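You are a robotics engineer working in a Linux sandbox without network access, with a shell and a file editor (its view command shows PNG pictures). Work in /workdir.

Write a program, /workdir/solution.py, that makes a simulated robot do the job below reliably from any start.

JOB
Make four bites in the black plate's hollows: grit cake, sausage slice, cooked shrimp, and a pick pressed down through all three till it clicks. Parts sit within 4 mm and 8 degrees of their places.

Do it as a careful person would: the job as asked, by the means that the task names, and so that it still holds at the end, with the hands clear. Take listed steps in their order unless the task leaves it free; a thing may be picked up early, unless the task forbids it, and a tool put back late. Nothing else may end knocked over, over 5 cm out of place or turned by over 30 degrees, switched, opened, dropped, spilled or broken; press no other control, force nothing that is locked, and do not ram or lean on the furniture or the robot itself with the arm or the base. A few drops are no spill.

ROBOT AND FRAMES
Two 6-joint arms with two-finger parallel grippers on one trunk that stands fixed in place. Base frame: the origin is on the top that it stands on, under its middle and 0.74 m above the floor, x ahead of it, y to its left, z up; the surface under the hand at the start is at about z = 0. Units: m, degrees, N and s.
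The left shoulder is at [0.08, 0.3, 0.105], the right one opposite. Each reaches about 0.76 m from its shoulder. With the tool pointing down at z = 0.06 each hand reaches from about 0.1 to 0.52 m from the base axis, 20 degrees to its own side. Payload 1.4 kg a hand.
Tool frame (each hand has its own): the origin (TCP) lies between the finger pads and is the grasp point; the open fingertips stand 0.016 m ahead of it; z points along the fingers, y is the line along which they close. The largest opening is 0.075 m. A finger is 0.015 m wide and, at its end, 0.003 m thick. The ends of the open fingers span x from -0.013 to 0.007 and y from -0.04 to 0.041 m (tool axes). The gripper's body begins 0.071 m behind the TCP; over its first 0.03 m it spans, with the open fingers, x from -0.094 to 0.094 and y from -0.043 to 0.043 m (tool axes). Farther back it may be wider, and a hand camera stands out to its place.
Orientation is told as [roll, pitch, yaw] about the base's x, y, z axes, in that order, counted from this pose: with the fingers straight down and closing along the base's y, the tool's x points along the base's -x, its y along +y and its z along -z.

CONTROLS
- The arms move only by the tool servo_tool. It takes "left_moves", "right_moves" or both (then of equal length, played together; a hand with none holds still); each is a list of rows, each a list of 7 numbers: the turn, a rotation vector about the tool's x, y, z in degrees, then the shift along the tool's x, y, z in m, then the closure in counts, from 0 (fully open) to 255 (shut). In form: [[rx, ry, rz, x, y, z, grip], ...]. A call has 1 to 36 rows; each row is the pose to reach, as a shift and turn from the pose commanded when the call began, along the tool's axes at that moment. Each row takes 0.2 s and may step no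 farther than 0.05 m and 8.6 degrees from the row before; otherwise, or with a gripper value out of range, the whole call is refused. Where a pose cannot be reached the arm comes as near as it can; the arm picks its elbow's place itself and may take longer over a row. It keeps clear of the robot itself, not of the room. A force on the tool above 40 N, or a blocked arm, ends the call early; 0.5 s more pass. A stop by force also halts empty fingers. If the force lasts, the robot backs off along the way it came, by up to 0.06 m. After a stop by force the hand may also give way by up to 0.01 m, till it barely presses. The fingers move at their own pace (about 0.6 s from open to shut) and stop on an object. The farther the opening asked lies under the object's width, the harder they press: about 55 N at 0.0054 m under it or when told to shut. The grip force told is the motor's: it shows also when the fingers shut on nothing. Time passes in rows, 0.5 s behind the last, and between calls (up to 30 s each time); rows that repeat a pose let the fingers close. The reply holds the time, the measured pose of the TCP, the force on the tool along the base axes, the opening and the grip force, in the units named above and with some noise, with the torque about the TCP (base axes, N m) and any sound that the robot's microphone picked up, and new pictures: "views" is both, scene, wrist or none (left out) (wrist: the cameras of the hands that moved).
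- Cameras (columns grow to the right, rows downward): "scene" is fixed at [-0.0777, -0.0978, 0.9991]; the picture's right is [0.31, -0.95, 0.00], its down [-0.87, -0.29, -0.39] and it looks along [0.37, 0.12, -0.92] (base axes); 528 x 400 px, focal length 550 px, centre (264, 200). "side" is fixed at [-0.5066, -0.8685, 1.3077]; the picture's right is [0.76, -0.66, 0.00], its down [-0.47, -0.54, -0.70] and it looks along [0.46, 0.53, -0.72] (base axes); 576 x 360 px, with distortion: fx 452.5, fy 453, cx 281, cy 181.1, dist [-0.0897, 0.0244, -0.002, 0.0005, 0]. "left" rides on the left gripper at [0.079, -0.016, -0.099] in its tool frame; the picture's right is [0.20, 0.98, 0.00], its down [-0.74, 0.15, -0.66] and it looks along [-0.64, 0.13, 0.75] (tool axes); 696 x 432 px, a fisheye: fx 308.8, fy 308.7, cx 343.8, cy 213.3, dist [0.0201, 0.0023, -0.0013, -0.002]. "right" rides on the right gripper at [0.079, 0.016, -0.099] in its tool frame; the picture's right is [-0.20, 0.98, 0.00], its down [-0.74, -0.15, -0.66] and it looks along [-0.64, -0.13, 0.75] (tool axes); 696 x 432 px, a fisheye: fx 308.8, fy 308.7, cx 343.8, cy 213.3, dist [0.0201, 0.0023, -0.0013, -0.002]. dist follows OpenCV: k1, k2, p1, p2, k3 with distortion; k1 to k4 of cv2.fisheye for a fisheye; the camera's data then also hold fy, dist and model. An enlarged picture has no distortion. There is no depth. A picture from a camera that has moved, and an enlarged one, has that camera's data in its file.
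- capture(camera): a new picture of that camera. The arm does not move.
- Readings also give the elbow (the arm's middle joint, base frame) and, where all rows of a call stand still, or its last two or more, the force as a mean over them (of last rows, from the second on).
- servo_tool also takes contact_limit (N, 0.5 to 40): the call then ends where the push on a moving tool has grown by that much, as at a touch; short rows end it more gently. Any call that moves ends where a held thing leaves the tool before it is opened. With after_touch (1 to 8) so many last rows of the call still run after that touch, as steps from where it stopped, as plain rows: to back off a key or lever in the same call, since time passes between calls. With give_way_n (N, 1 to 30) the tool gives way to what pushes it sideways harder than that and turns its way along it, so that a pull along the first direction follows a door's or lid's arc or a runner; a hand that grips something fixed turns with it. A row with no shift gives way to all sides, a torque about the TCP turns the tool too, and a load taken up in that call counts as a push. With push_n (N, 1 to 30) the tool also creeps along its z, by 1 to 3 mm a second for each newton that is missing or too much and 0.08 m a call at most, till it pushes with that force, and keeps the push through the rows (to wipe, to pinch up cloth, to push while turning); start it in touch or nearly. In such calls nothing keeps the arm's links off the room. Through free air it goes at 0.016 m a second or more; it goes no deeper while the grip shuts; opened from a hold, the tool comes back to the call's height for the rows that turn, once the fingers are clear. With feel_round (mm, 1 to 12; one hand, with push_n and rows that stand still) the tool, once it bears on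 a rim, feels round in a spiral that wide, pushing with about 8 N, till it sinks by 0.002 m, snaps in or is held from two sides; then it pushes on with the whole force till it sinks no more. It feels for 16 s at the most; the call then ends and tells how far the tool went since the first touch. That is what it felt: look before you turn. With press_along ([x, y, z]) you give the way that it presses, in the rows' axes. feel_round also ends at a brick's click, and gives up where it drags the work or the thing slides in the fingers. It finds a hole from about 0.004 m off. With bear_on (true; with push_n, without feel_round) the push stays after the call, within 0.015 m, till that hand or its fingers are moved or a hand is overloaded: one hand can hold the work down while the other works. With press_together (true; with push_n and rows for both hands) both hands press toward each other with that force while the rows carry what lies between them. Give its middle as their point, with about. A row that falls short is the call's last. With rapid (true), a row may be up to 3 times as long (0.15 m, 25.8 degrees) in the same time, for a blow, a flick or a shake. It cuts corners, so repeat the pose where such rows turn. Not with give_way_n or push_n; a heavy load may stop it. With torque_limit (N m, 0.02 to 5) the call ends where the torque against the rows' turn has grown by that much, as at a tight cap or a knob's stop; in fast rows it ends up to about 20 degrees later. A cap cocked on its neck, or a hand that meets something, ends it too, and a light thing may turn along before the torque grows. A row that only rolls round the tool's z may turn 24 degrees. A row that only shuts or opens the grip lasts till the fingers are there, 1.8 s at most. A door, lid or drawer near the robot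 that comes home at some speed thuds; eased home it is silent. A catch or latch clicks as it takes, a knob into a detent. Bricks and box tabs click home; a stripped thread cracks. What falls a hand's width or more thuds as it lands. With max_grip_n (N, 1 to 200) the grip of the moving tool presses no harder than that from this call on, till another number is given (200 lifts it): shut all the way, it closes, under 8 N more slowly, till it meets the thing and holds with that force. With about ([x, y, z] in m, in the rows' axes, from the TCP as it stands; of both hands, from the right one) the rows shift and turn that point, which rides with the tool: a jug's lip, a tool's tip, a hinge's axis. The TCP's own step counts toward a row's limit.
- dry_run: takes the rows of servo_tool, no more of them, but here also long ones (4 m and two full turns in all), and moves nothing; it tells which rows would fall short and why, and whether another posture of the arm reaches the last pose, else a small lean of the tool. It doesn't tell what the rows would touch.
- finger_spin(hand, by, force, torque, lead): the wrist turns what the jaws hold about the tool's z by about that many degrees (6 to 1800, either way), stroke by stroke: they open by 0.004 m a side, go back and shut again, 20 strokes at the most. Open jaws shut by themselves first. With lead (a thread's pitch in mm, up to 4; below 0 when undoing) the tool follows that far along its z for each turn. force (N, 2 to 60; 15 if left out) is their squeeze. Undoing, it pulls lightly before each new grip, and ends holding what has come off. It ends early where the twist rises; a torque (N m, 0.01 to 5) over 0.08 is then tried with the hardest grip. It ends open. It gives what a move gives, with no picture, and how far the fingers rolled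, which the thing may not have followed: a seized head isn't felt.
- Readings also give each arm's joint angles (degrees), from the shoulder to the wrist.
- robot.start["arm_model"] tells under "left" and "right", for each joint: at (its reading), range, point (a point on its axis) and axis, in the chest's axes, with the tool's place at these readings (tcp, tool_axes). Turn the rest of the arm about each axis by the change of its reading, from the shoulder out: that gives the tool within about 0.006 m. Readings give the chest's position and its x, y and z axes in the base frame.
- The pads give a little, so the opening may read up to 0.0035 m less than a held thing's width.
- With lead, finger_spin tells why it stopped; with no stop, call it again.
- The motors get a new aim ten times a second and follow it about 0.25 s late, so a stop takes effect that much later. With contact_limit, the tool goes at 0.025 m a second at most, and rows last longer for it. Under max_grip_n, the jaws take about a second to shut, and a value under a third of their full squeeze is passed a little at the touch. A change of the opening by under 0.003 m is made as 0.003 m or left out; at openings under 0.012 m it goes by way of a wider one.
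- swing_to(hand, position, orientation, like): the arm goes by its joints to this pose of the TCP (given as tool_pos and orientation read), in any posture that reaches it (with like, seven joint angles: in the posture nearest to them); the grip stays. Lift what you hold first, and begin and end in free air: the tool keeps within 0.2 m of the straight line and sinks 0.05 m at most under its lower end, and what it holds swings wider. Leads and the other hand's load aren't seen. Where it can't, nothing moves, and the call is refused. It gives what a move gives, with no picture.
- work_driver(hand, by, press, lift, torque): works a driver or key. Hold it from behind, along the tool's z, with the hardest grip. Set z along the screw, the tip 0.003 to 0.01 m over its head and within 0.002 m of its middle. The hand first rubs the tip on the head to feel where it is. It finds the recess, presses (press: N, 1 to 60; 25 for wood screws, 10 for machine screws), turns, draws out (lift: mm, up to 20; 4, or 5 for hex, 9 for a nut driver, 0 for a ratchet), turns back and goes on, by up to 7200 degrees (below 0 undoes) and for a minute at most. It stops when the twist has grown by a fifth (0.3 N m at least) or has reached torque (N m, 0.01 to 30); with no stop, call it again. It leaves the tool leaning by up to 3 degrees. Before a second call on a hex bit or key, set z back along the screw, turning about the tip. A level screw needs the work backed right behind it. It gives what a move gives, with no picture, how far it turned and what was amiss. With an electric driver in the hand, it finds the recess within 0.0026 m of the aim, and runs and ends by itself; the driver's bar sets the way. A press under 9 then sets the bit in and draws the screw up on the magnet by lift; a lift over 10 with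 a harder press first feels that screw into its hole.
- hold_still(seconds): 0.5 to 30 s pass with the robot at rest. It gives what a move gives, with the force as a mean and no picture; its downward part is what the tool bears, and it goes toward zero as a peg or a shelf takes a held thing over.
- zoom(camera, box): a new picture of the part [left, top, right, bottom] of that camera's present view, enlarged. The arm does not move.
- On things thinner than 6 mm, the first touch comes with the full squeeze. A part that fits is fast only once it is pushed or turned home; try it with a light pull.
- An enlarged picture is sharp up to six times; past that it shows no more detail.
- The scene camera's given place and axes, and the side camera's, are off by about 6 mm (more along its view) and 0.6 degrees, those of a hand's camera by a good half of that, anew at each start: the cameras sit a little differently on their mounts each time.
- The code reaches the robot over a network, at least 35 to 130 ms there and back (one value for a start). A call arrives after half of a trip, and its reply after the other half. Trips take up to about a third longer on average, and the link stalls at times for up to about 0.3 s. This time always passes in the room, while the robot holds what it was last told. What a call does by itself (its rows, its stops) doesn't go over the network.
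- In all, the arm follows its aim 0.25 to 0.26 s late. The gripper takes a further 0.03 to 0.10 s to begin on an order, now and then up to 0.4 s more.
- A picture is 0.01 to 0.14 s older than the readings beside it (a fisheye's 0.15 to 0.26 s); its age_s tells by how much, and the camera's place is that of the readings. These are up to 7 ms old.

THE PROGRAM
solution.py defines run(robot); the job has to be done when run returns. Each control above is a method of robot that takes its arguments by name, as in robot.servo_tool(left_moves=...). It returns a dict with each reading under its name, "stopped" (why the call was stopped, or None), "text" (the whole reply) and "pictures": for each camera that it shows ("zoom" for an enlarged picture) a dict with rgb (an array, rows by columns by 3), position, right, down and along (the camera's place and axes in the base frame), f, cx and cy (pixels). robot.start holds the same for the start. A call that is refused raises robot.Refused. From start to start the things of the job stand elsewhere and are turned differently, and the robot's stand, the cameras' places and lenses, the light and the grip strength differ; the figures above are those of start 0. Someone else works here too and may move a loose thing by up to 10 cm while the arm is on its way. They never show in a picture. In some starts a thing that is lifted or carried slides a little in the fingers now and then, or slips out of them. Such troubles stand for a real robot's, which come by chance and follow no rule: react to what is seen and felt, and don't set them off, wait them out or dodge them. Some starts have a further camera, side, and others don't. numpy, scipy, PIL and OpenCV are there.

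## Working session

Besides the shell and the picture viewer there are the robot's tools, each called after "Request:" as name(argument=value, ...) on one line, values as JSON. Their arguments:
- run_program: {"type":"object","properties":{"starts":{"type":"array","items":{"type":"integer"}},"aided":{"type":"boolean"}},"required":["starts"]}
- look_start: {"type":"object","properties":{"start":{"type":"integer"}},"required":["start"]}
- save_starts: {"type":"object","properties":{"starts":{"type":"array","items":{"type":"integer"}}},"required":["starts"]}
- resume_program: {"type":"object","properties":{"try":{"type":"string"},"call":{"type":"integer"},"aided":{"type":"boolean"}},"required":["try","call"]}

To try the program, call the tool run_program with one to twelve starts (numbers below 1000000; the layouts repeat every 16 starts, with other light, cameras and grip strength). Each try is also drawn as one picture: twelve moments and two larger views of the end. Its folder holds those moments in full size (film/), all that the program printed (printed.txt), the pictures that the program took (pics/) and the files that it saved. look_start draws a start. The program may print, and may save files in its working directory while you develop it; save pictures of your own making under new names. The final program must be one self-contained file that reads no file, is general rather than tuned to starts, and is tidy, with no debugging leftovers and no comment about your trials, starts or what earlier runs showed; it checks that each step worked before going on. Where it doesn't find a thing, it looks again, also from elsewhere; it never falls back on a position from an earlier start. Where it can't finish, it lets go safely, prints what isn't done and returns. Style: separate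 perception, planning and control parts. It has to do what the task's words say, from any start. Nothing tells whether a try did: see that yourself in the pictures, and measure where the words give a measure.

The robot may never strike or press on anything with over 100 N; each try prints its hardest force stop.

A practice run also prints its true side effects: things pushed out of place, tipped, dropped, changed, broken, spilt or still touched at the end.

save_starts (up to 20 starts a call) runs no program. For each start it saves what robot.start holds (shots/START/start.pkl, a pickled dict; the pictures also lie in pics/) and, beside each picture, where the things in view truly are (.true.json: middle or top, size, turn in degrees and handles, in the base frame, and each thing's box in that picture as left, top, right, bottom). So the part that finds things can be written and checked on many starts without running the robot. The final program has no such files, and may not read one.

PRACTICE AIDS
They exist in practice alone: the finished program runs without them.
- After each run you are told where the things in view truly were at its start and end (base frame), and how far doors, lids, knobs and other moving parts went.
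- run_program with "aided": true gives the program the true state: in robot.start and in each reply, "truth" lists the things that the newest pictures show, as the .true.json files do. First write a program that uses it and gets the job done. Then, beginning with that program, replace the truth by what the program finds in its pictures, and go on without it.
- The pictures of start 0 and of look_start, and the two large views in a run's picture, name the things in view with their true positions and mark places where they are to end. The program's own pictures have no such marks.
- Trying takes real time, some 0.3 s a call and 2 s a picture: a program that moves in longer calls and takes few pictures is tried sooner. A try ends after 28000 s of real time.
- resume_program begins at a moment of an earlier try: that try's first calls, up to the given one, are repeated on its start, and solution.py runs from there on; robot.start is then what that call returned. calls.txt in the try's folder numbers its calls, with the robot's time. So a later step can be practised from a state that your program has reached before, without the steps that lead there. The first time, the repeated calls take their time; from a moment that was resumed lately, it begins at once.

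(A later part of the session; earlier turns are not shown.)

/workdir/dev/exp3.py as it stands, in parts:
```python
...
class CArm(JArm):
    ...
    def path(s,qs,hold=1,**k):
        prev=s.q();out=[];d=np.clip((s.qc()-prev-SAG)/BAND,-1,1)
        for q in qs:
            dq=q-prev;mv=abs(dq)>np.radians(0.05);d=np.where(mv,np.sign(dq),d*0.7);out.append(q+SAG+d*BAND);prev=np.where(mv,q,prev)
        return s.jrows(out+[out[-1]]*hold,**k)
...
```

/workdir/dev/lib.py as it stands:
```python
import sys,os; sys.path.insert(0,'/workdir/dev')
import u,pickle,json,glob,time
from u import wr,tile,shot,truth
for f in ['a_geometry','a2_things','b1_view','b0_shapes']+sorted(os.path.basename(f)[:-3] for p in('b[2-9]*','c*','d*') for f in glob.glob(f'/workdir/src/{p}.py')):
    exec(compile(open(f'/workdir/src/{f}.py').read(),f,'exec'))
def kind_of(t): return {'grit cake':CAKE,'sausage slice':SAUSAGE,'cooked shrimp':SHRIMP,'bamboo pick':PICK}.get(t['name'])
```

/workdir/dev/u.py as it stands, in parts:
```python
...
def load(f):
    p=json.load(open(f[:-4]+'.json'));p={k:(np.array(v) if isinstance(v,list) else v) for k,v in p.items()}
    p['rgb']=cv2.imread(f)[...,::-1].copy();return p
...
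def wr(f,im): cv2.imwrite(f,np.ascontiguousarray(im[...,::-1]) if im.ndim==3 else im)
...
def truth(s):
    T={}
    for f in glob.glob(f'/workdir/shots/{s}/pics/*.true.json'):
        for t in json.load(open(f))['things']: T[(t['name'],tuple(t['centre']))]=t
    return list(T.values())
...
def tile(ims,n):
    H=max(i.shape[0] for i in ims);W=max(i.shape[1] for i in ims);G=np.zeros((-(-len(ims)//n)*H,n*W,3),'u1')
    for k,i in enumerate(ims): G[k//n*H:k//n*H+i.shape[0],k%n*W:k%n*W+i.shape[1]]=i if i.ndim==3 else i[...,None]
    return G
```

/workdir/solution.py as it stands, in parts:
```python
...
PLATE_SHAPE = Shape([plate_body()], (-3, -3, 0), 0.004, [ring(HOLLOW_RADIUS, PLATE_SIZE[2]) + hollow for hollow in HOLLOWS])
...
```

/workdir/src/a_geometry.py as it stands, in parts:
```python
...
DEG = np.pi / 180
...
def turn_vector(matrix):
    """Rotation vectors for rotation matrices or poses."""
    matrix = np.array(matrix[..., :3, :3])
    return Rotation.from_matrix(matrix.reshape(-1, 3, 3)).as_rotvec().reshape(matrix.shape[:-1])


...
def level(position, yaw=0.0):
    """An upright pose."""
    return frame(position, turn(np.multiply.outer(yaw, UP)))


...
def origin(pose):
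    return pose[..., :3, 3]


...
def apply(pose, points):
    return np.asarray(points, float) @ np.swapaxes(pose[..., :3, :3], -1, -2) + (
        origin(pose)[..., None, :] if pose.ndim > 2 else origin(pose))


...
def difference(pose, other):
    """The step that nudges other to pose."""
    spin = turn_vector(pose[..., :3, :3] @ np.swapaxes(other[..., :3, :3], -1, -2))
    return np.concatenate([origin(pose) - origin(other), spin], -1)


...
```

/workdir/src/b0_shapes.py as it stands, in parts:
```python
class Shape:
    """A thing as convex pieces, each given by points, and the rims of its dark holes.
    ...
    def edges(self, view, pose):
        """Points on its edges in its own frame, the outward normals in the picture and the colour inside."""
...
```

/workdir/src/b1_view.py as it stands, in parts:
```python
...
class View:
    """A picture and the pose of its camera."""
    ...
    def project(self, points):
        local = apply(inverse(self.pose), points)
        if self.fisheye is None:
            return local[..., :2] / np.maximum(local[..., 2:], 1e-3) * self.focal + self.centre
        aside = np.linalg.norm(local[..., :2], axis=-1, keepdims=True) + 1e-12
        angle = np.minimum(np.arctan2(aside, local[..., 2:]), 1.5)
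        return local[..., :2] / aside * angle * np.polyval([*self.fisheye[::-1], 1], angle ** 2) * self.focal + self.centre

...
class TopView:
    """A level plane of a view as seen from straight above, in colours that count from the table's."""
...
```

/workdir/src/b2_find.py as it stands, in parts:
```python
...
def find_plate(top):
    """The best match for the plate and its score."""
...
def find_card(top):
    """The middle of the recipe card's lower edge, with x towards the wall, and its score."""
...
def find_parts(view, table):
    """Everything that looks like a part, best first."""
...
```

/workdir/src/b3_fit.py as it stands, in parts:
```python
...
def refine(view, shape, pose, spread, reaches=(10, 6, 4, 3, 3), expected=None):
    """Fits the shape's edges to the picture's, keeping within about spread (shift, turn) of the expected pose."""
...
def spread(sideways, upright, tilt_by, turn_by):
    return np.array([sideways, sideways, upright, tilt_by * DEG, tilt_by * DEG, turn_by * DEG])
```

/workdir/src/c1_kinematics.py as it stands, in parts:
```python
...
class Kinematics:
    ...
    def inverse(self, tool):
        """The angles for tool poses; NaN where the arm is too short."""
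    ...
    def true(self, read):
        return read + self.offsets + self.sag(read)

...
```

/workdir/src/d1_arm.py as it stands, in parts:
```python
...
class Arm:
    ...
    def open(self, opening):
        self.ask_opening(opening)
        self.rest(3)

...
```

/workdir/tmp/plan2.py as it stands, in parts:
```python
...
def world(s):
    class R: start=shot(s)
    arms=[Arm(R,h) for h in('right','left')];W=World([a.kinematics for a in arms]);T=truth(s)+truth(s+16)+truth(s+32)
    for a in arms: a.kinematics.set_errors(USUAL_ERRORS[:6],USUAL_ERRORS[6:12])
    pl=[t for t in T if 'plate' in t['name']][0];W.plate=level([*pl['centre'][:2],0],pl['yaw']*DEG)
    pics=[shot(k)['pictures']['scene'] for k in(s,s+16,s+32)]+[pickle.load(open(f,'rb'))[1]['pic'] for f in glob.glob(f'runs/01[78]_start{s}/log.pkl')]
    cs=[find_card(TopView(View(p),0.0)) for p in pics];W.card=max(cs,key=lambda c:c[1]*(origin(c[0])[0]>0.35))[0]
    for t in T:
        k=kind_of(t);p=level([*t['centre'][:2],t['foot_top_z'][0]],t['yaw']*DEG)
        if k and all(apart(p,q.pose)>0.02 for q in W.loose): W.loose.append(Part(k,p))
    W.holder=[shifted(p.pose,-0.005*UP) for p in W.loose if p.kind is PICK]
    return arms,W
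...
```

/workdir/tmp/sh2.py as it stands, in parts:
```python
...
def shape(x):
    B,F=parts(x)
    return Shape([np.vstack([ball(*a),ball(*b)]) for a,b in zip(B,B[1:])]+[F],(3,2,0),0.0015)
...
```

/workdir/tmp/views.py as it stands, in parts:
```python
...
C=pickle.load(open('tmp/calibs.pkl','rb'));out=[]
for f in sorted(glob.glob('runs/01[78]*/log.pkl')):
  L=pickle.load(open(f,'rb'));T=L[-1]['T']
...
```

View /workdir/tmp/a.png

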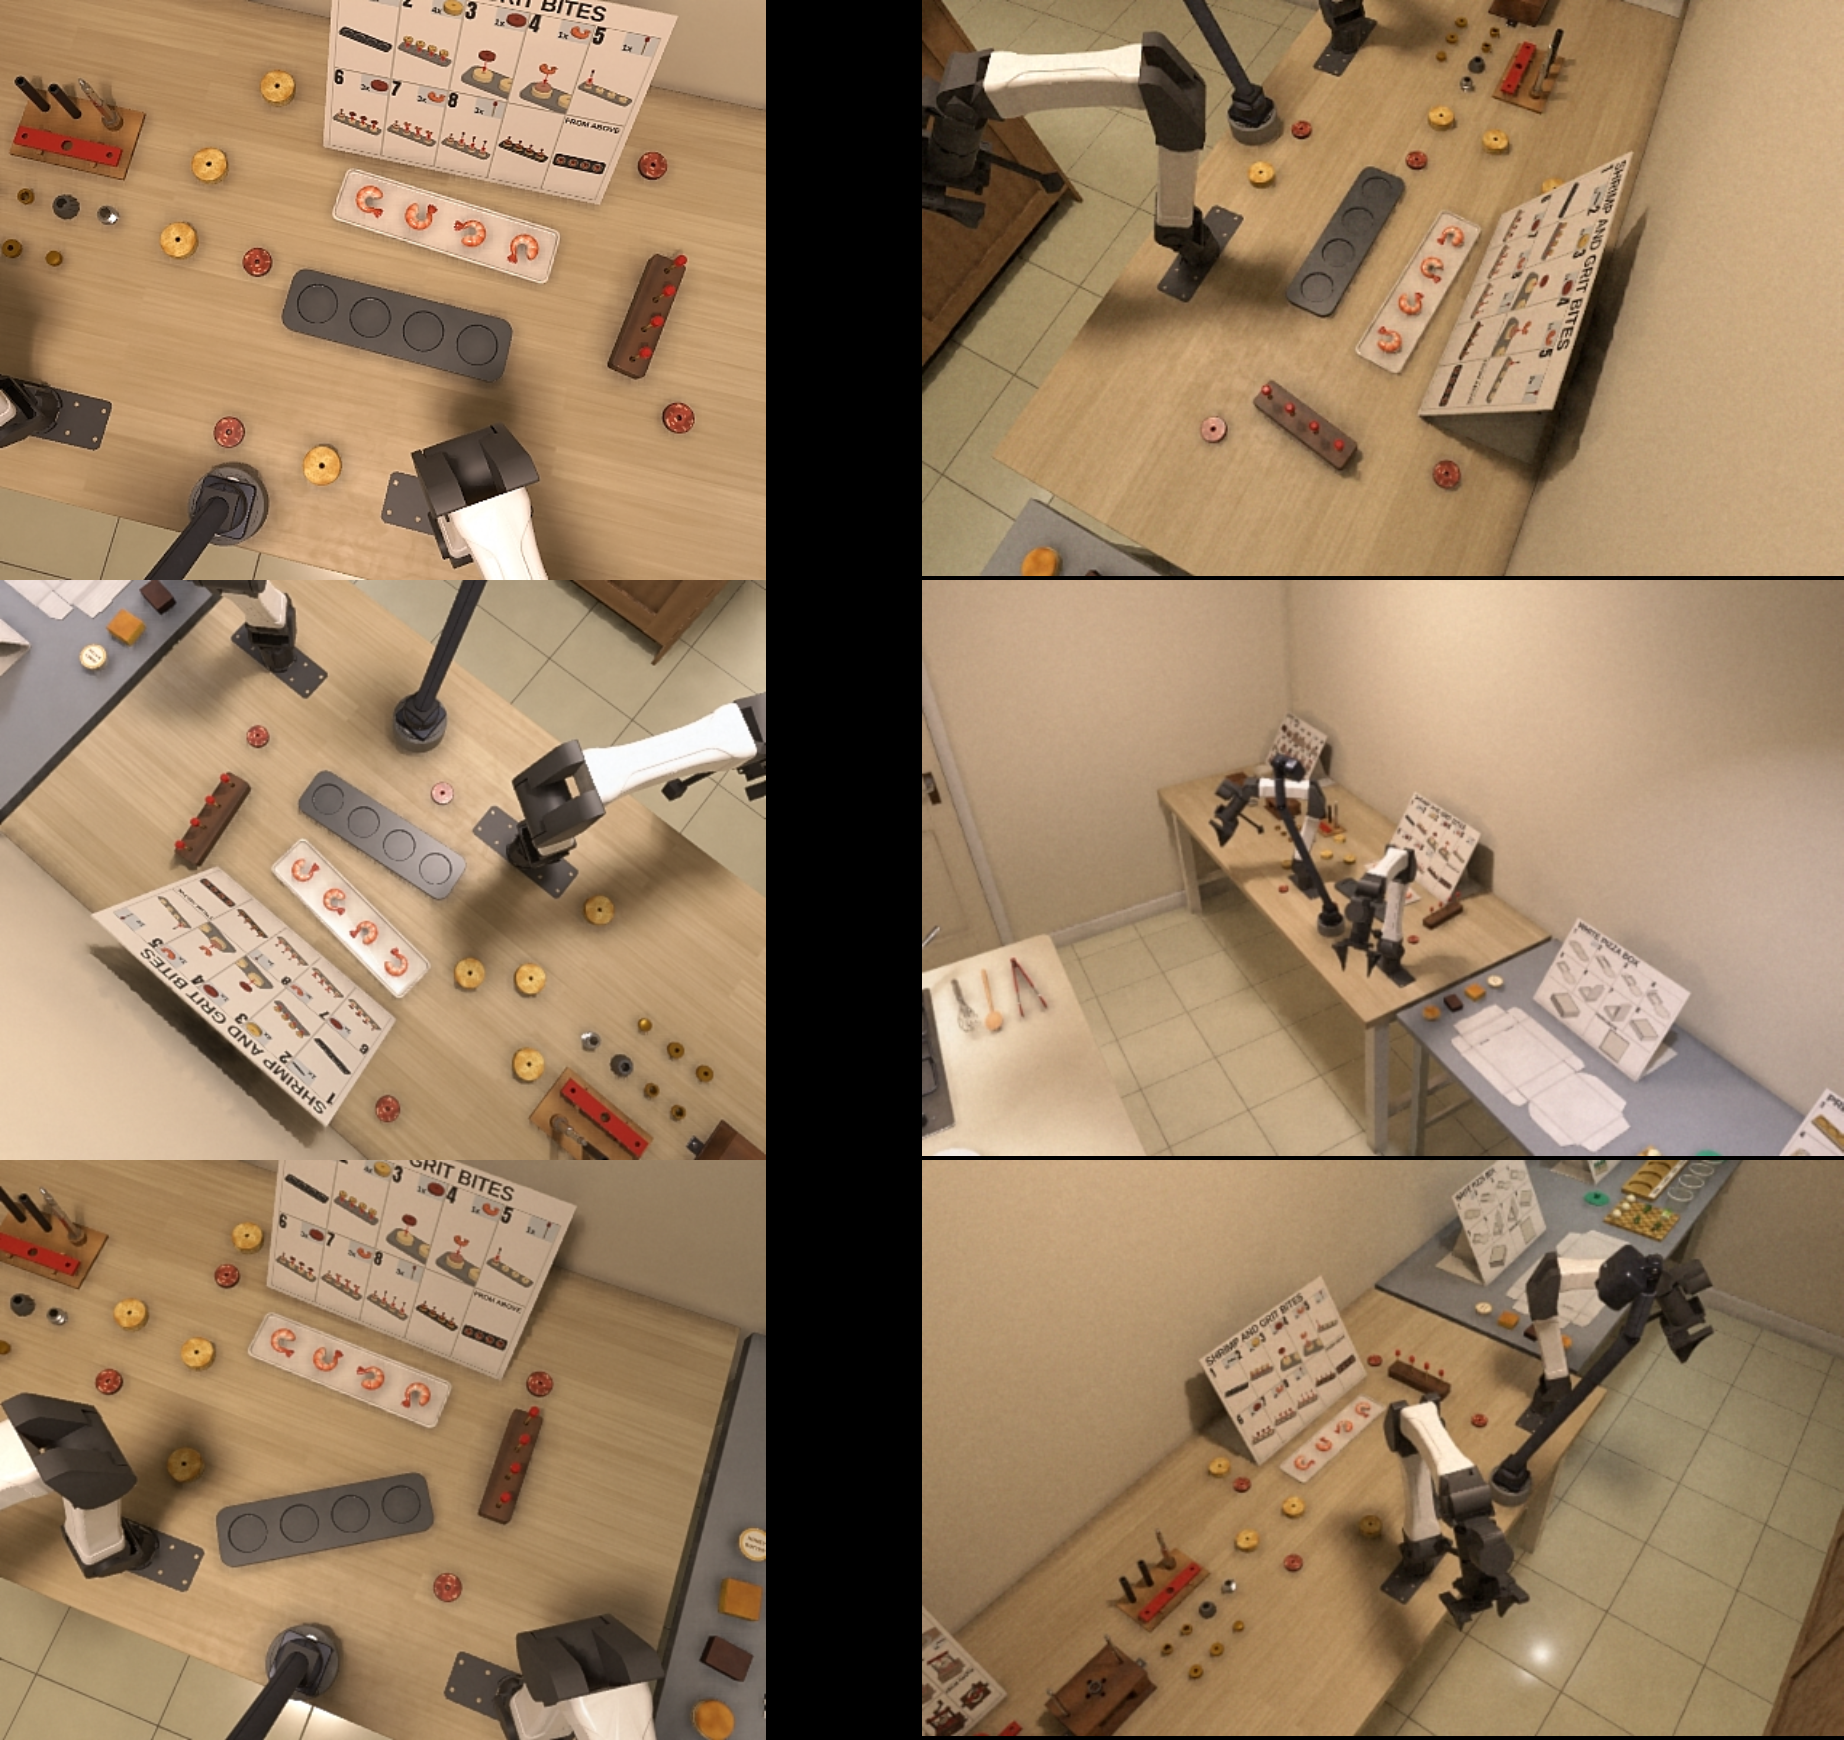

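```bash
cd /workdir && cat > tmp/card.py <<'E'
import sys; sys.path.insert(0,"/workdir/dev")
from lib import *
ims=[]
def card_shape(w,l,lean): return Shape([np.array([[s*np.sin(lean),y,s*np.cos(lean)] for s in(0,l) for y in(-w/2,w/2)])],(-2,-4,1),0.005)
D=[]
for f in sorted(glob.glob('runs/01[78]*/log.pkl')):
    L=pickle.load(open(f,'rb'));pl=[t for t in L[-1]['T'] if 'plate' in t['name']][0];true=level([*pl['centre'][:2],0],pl['yaw']*DEG)
    v=View(L[1]['pic']);P=find_plate(TopView(v,0.012))[0];ft=refine(v,PLATE_SHAPE,P,spread(.01,.0001,.01,3),(5,4,3,2));f2=refine(v,PLATE_OUTLINE,P,spread(.01,.0001,.01,3),(5,4,3,2))
    v.pose=true@inverse(ft.pose)@v.pose
    c=find_card(TopView(v,0.0))[0];S=card_shape(.42,.297,30*DEG);fc=refine(v,S,c,spread(.02,.0001,3,3),(10,8,6,4,3))
    D.append((v,fc.pose))
    e=[difference(p.pose,level([*t['centre'][:2],0]))[:2] for p in find_parts(v,TopView(v,0.0).table) for t in L[-1]['T'] if kind_of(t) is p.kind and np.hypot(*(origin(p.pose)-t['centre'])[:2])<0.02]
    print(f[9:16],'plate %.2f %.2f'%(ft.support,f2.support),(difference(ft.pose,true)[[0,1,5]]*[1e3,1e3,57]).round(1),(difference(f2.pose,true)[[0,1,5]]*[1e3,1e3,57]).round(1),'card',origin(fc.pose),(difference(fc.pose,c)*[1e3,1e3,1e3,57,57,57]).round(1),(turn_vector(fc.pose)/DEG).round(1),'%.2f'%fc.support,(abs(np.array(e)).max(0)*1e3).round())
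    im=cv2.resize(L[1]['pic']['rgb'],None,fx=1.2,fy=1.2)
    for q in v.project(apply(fc.pose,S.edges(v,fc.pose)[0]))[::3]: cv2.circle(im,(int(q[0]*1.2),int(q[1]*1.2)),1,(0,255,0),-1)
    top=TopView(v,0.0);m=((abs(top.red)>0.12)|(abs(top.yellow)>0.16)|(top.light<-1.1)).astype('u1');m=cv2.morphologyEx(m,cv2.MORPH_OPEN,np.ones((5,5)))
    ims+=[im,cv2.resize((m*200+55*top.seen).astype('u1').T[::-1,::-1],None,fx=.3,fy=.3)]
wr('tmp/a.png',np.vstack([tile(ims[::2][:6],3),cv2.resize(tile(ims[1::2][:6],6),(3*ims[0].shape[1],190))]))
E
python3 tmp/card.py
```

```text
start0/ plate 0.91 0.91 [ 5.1 -3.8 -0.2] [ 5.5 -3.6 -0.1] card [0.484 0.004 0.   ] [ 1.9 -1.5  0.   0.2  0.8 -0.5] [0.2 0.8 2.5] 0.88 [5. 6.]
start1/ plate 0.91 0.91 [ -8.8 -12.4   0.1] [ -7.5 -12.6   0.2] card [ 0.495 -0.054  0.   ] [ 3.  -6.2  0.   1.   3.1  0.5] [1.  3.1 0.5] 0.76 [5. 6.]
start7/ plate 0.90 0.91 [13.7 18.6 -0.2] [13.3 17.4 -0.2] card [0.547 0.051 0.   ] [ 3.1 -3.   0.   1.3 -7.   0.8] [ 1.3 -7.1  0.8] 0.79 [5. 7.]Traceback (most recent call last):
  File "/workdir/tmp/card.py", line 13, in <module>
    print(f[9:16],'plate %.2f %.2f'%(ft.support,f2.support),(difference(ft.pose,true)[[0,1,5]]*[1e3,1e3,57]).round(1),(difference(f2.pose,true)[[0,1,5]]*[1e3,1e3,57]).round(1),'card',origin(fc.pose),(difference(fc.pose,c)*[1e3,1e3,1e3,57,57,57]).round(1),(turn_vector(fc.pose)/DEG).round(1),'%.2f'%fc.support,(abs(np.array(e)).max(0)*1e3).round())
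                                                                                                                                                                                                                                                                                                                      ~~~~~~~~~~~~~~~~~~~~^^^
    return umr_maximum(a, axis, None, out, keepdims, initial, where)
ValueError: zero-size array to reduction operation maximum which has no identity
```

View /workdir/tmp/a.png

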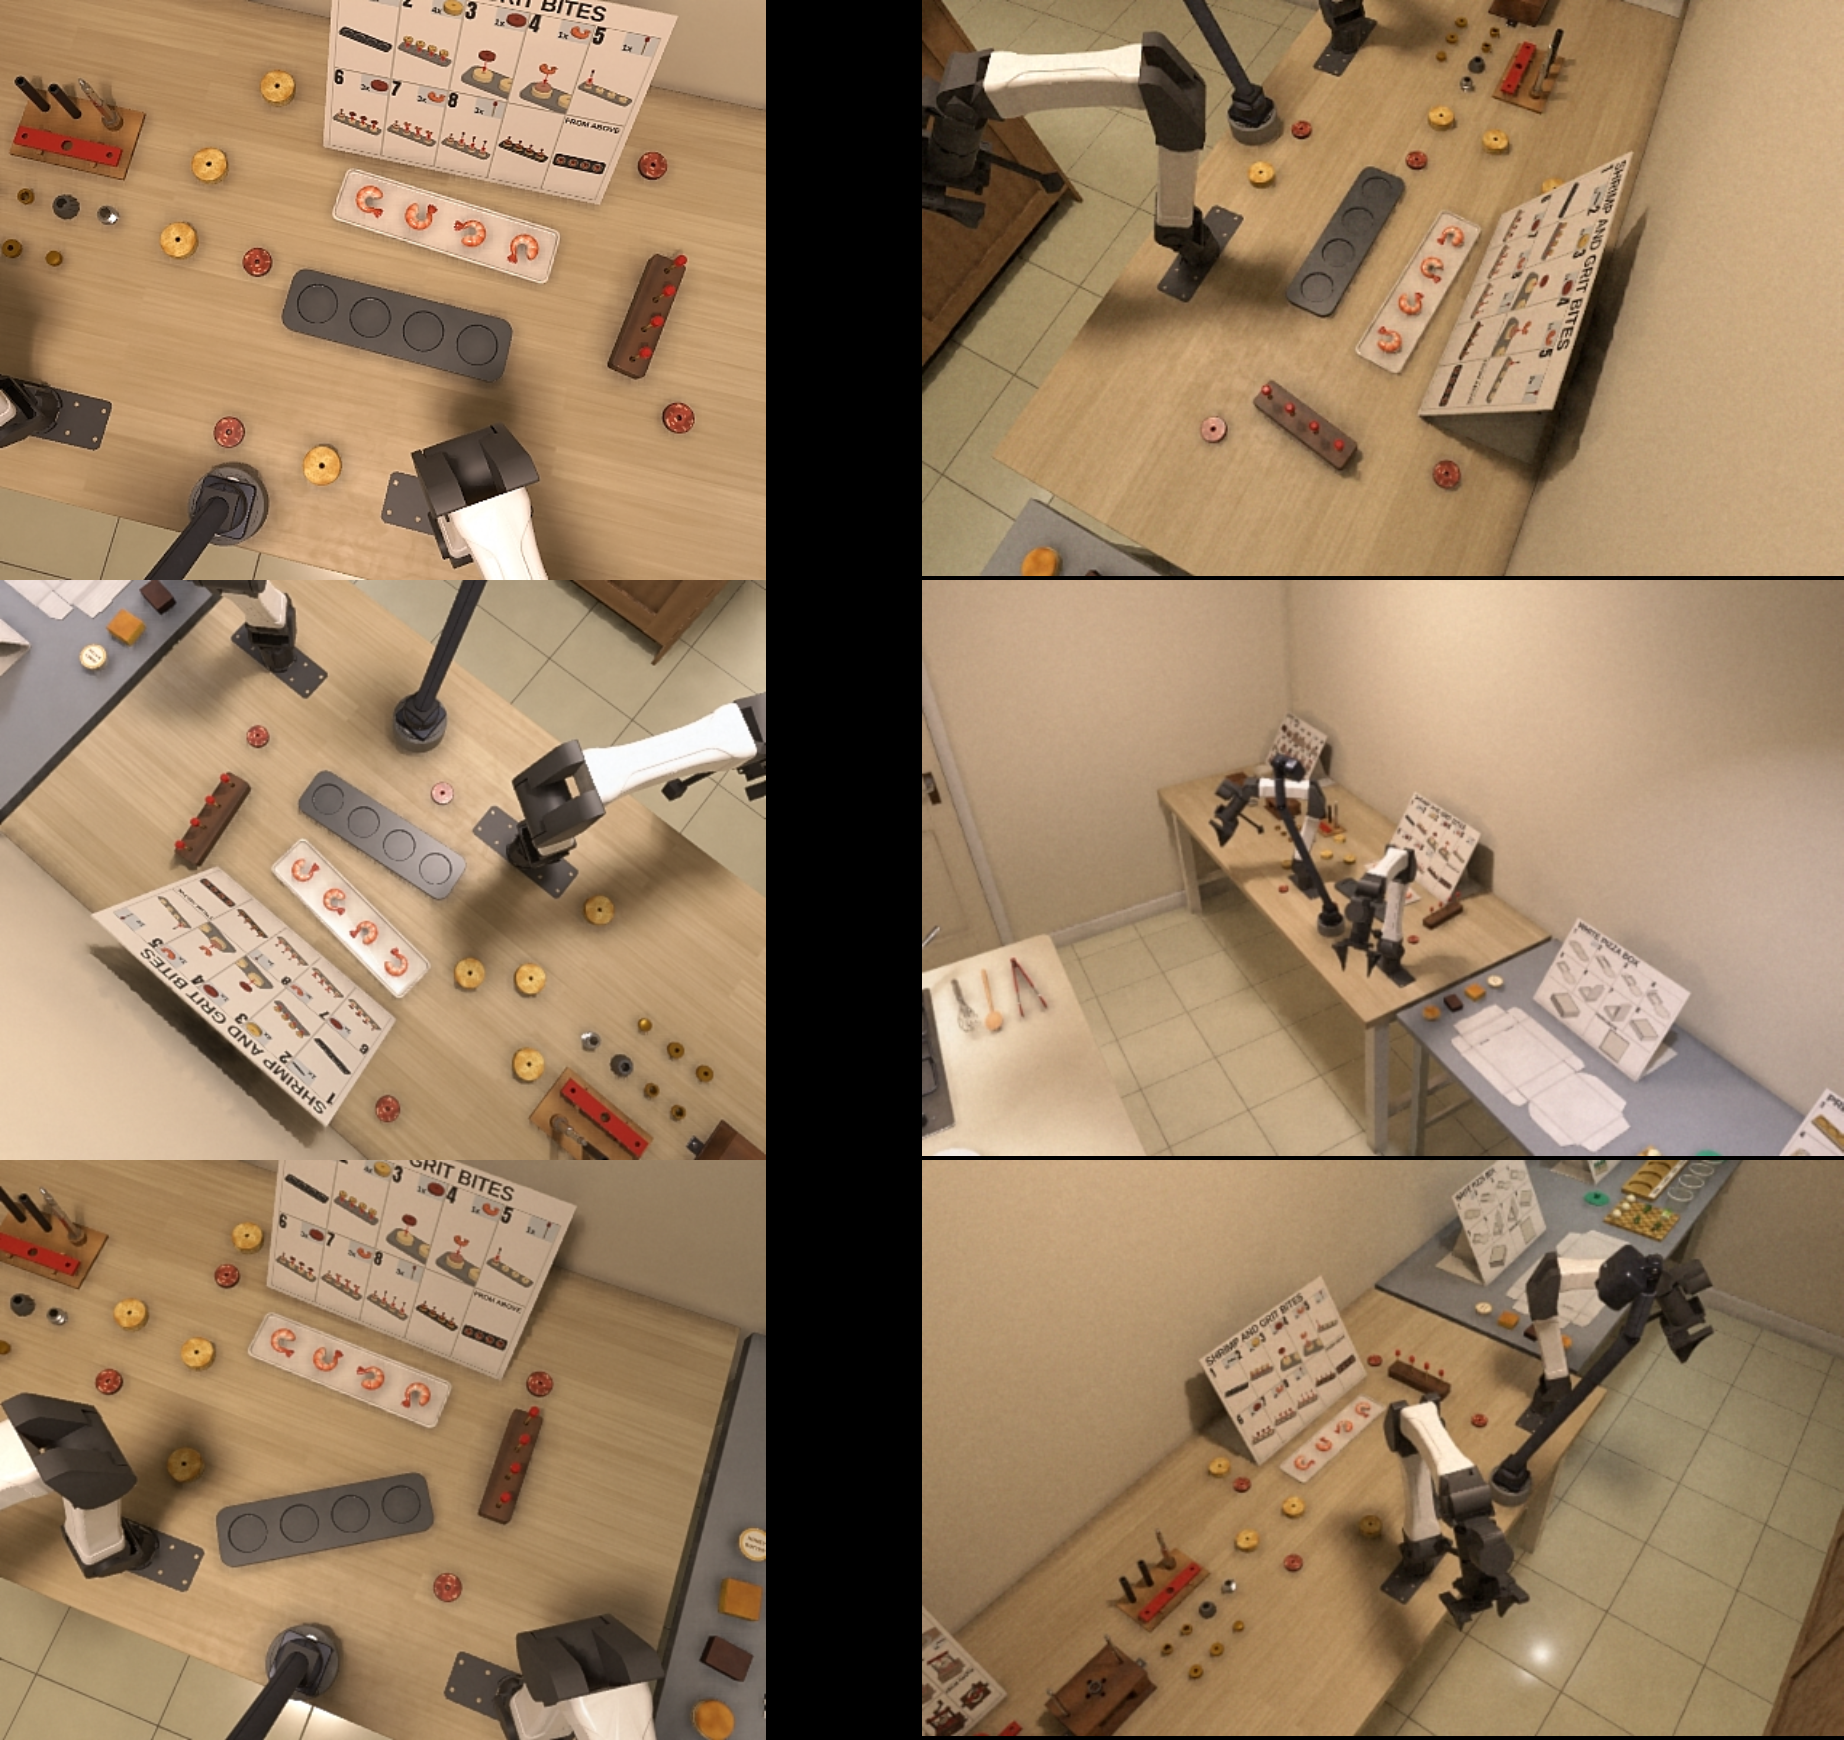

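```bash
cd /workdir && sed -i 's/(abs(np.array(e)).max(0)\*1e3).round()/(abs(np.array(e+[[0,0]])).max(0)*1e3).round(),len(e)/' tmp/card.py && python3 tmp/card.py; python3 - <<'E'
import sys; sys.path.insert(0,"/workdir/dev")
from lib import *
print([[ (t['centre'][:2],t['yaw']) for t in truth(s) if 'plate' in t['name']][0] for s in range(16)])
L=pickle.load(open('runs/018_start12/log.pkl','rb'));print([t for t in L[-1]['T'] if 'plate' in t['name']])
E
```

```text
start0/ plate 0.91 0.91 [ 5.1 -3.8 -0.2] [ 5.5 -3.6 -0.1] card [0.484 0.004 0.   ] [ 1.9 -1.5  0.   0.2  0.8 -0.5] [0.2 0.8 2.5] 0.88 [5. 6.] 13
start1/ plate 0.91 0.91 [ -8.8 -12.4   0.1] [ -7.5 -12.6   0.2] card [ 0.495 -0.054  0.   ] [ 3.  -6.2  0.   1.   3.1  0.5] [1.  3.1 0.5] 0.76 [5. 6.] 15
start7/ plate 0.90 0.91 [13.7 18.6 -0.2] [13.3 17.4 -0.2] card [0.547 0.051 0.   ] [ 3.1 -3.   0.   1.3 -7.   0.8] [ 1.3 -7.1  0.8] 0.79 [5. 7.] 15
start12 plate 0.91 0.91 [ -11.9    1.1 -178.9] [ -11.9    1.3 -178.9] card [-0.087 -0.053  0.   ] [  1.5 -39.2   0.   -2.7  -1.    2.1] [-2.7 -1.  -0.9] 0.44 [0. 0.] 0
start15 plate 0.85 0.91 [15.6 11.7  0.2] [14.9 10.3  0.9] card [0.438 0.097 0.   ] [ 1.7  2.8  0.   0.1  0.2 -0.2] [ 0.1  0.2 -0.2] 0.91 [4. 6.] 14
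start2/ plate 0.91 0.91 [ -0.6   2.2 179. ] [ -0.5   2.1 179. ] card [ 0.42   0.146 -0.   ] [ 1.6 22.8 -0.   1.4 -3.9  2. ] [ 1.2 -4.   8. ] 0.31 [0. 0.] 0
start4/ plate 0.91 0.91 [ -1.1 -12.4  -0.1] [ -0.6 -12.3  -0.1] card [ 0.534 -0.199 -0.   ] [ 3.5  0.7 -0.  -0.1  1.4  1. ] [-0.1  1.4  1. ] 0.87 [10.  7.] 15
[([0.274, 0.011], -92.0), ([0.271, -0.075], -92.0), ([0.306, 0.217], 85.0), ([0.197, 0.023], -87.0), ([0.293, -0.161], -91.0), ([0.312, 0.075], -94.0), ([0.323, 0.121], -87.0), ([0.322, 0.063], -89.0), ([0.27, 0.046], -91.0), ([0.315, 0.142], -93.0), ([0.312, 0.102], -91.0), ([0.297, -0.121], -91.0), ([0.201, 0.051], 122.0), ([0.291, -0.115], -86.0), ([0.333, 0.044], -89.0), ([0.205, 0.079], -84.0)]
[{'name': 'long stoneware plate', 'centre': [0.201, 0.051, 0.006], 'size': [0.324, 0.092, 0.012], 'yaw': 122.0, 'tilt': 0, 'foot_top_z': [0.0, 0.012]}]
```

```bash
cd /workdir && cat >> dev/lib.py <<'E'
def plate_of(T):
    pl=[t for t in T if 'plate' in t['name']][0];return level([*pl['centre'][:2],0],(pl['yaw']%180-180)*DEG)
E
sed -i "s/true=level(\[\*pl\['centre'\]\[:2\],0\],pl\['yaw'\]\*DEG)/true=plate_of(L[-1]['T'])/" tmp/card.py; sed -i "s/W.plate=level(\[\*pl\['centre'\]\[:2\],0\],pl\['yaw'\]\*DEG)/W.plate=plate_of(T)/" tmp/plan.py tmp/plan2.py; python3 tmp/card.py
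```

```text
start0/ plate 0.91 0.91 [ 5.1 -3.8 -0.2] [ 5.5 -3.6 -0.1] card [0.484 0.004 0.   ] [ 1.9 -1.5  0.   0.2  0.8 -0.5] [0.2 0.8 2.5] 0.88 [5. 6.] 13
start1/ plate 0.91 0.91 [ -8.8 -12.4   0.1] [ -7.5 -12.6   0.2] card [ 0.495 -0.054  0.   ] [ 3.  -6.2  0.   1.   3.1  0.5] [1.  3.1 0.5] 0.76 [5. 6.] 15
start7/ plate 0.90 0.91 [13.7 18.6 -0.2] [13.3 17.4 -0.2] card [0.547 0.051 0.   ] [ 3.1 -3.   0.   1.3 -7.   0.8] [ 1.3 -7.1  0.8] 0.79 [5. 7.] 15
start12 plate 0.91 0.91 [-11.9   1.1   0.2] [-11.9   1.3   0.2] card [0.524 0.086 0.   ] [ 0.7 -2.8  0.   1.6  3.1  1.6] [ 1.5  3.1 -1.4] 0.87 [5. 3.] 15
start15 plate 0.85 0.91 [15.6 11.7  0.2] [14.9 10.3  0.9] card [0.438 0.097 0.   ] [ 1.7  2.8  0.   0.1  0.2 -0.2] [ 0.1  0.2 -0.2] 0.91 [4. 6.] 14
start2/ plate 0.91 0.91 [-0.6  2.2 -0. ] [-0.5  2.1 -0. ] card [0.545 0.198 0.   ] [ 3.5  1.8  0.  -1.   2.4 -0.9] [-1.   2.5 -0.9] 0.89 [2. 3.] 12
start4/ plate 0.91 0.91 [ -1.1 -12.4  -0.1] [ -0.6 -12.3  -0.1] card [ 0.534 -0.199 -0.   ] [ 3.5  0.7 -0.  -0.1  1.4  1. ] [-0.1  1.4  1. ] 0.87 [10.  7.] 15
```

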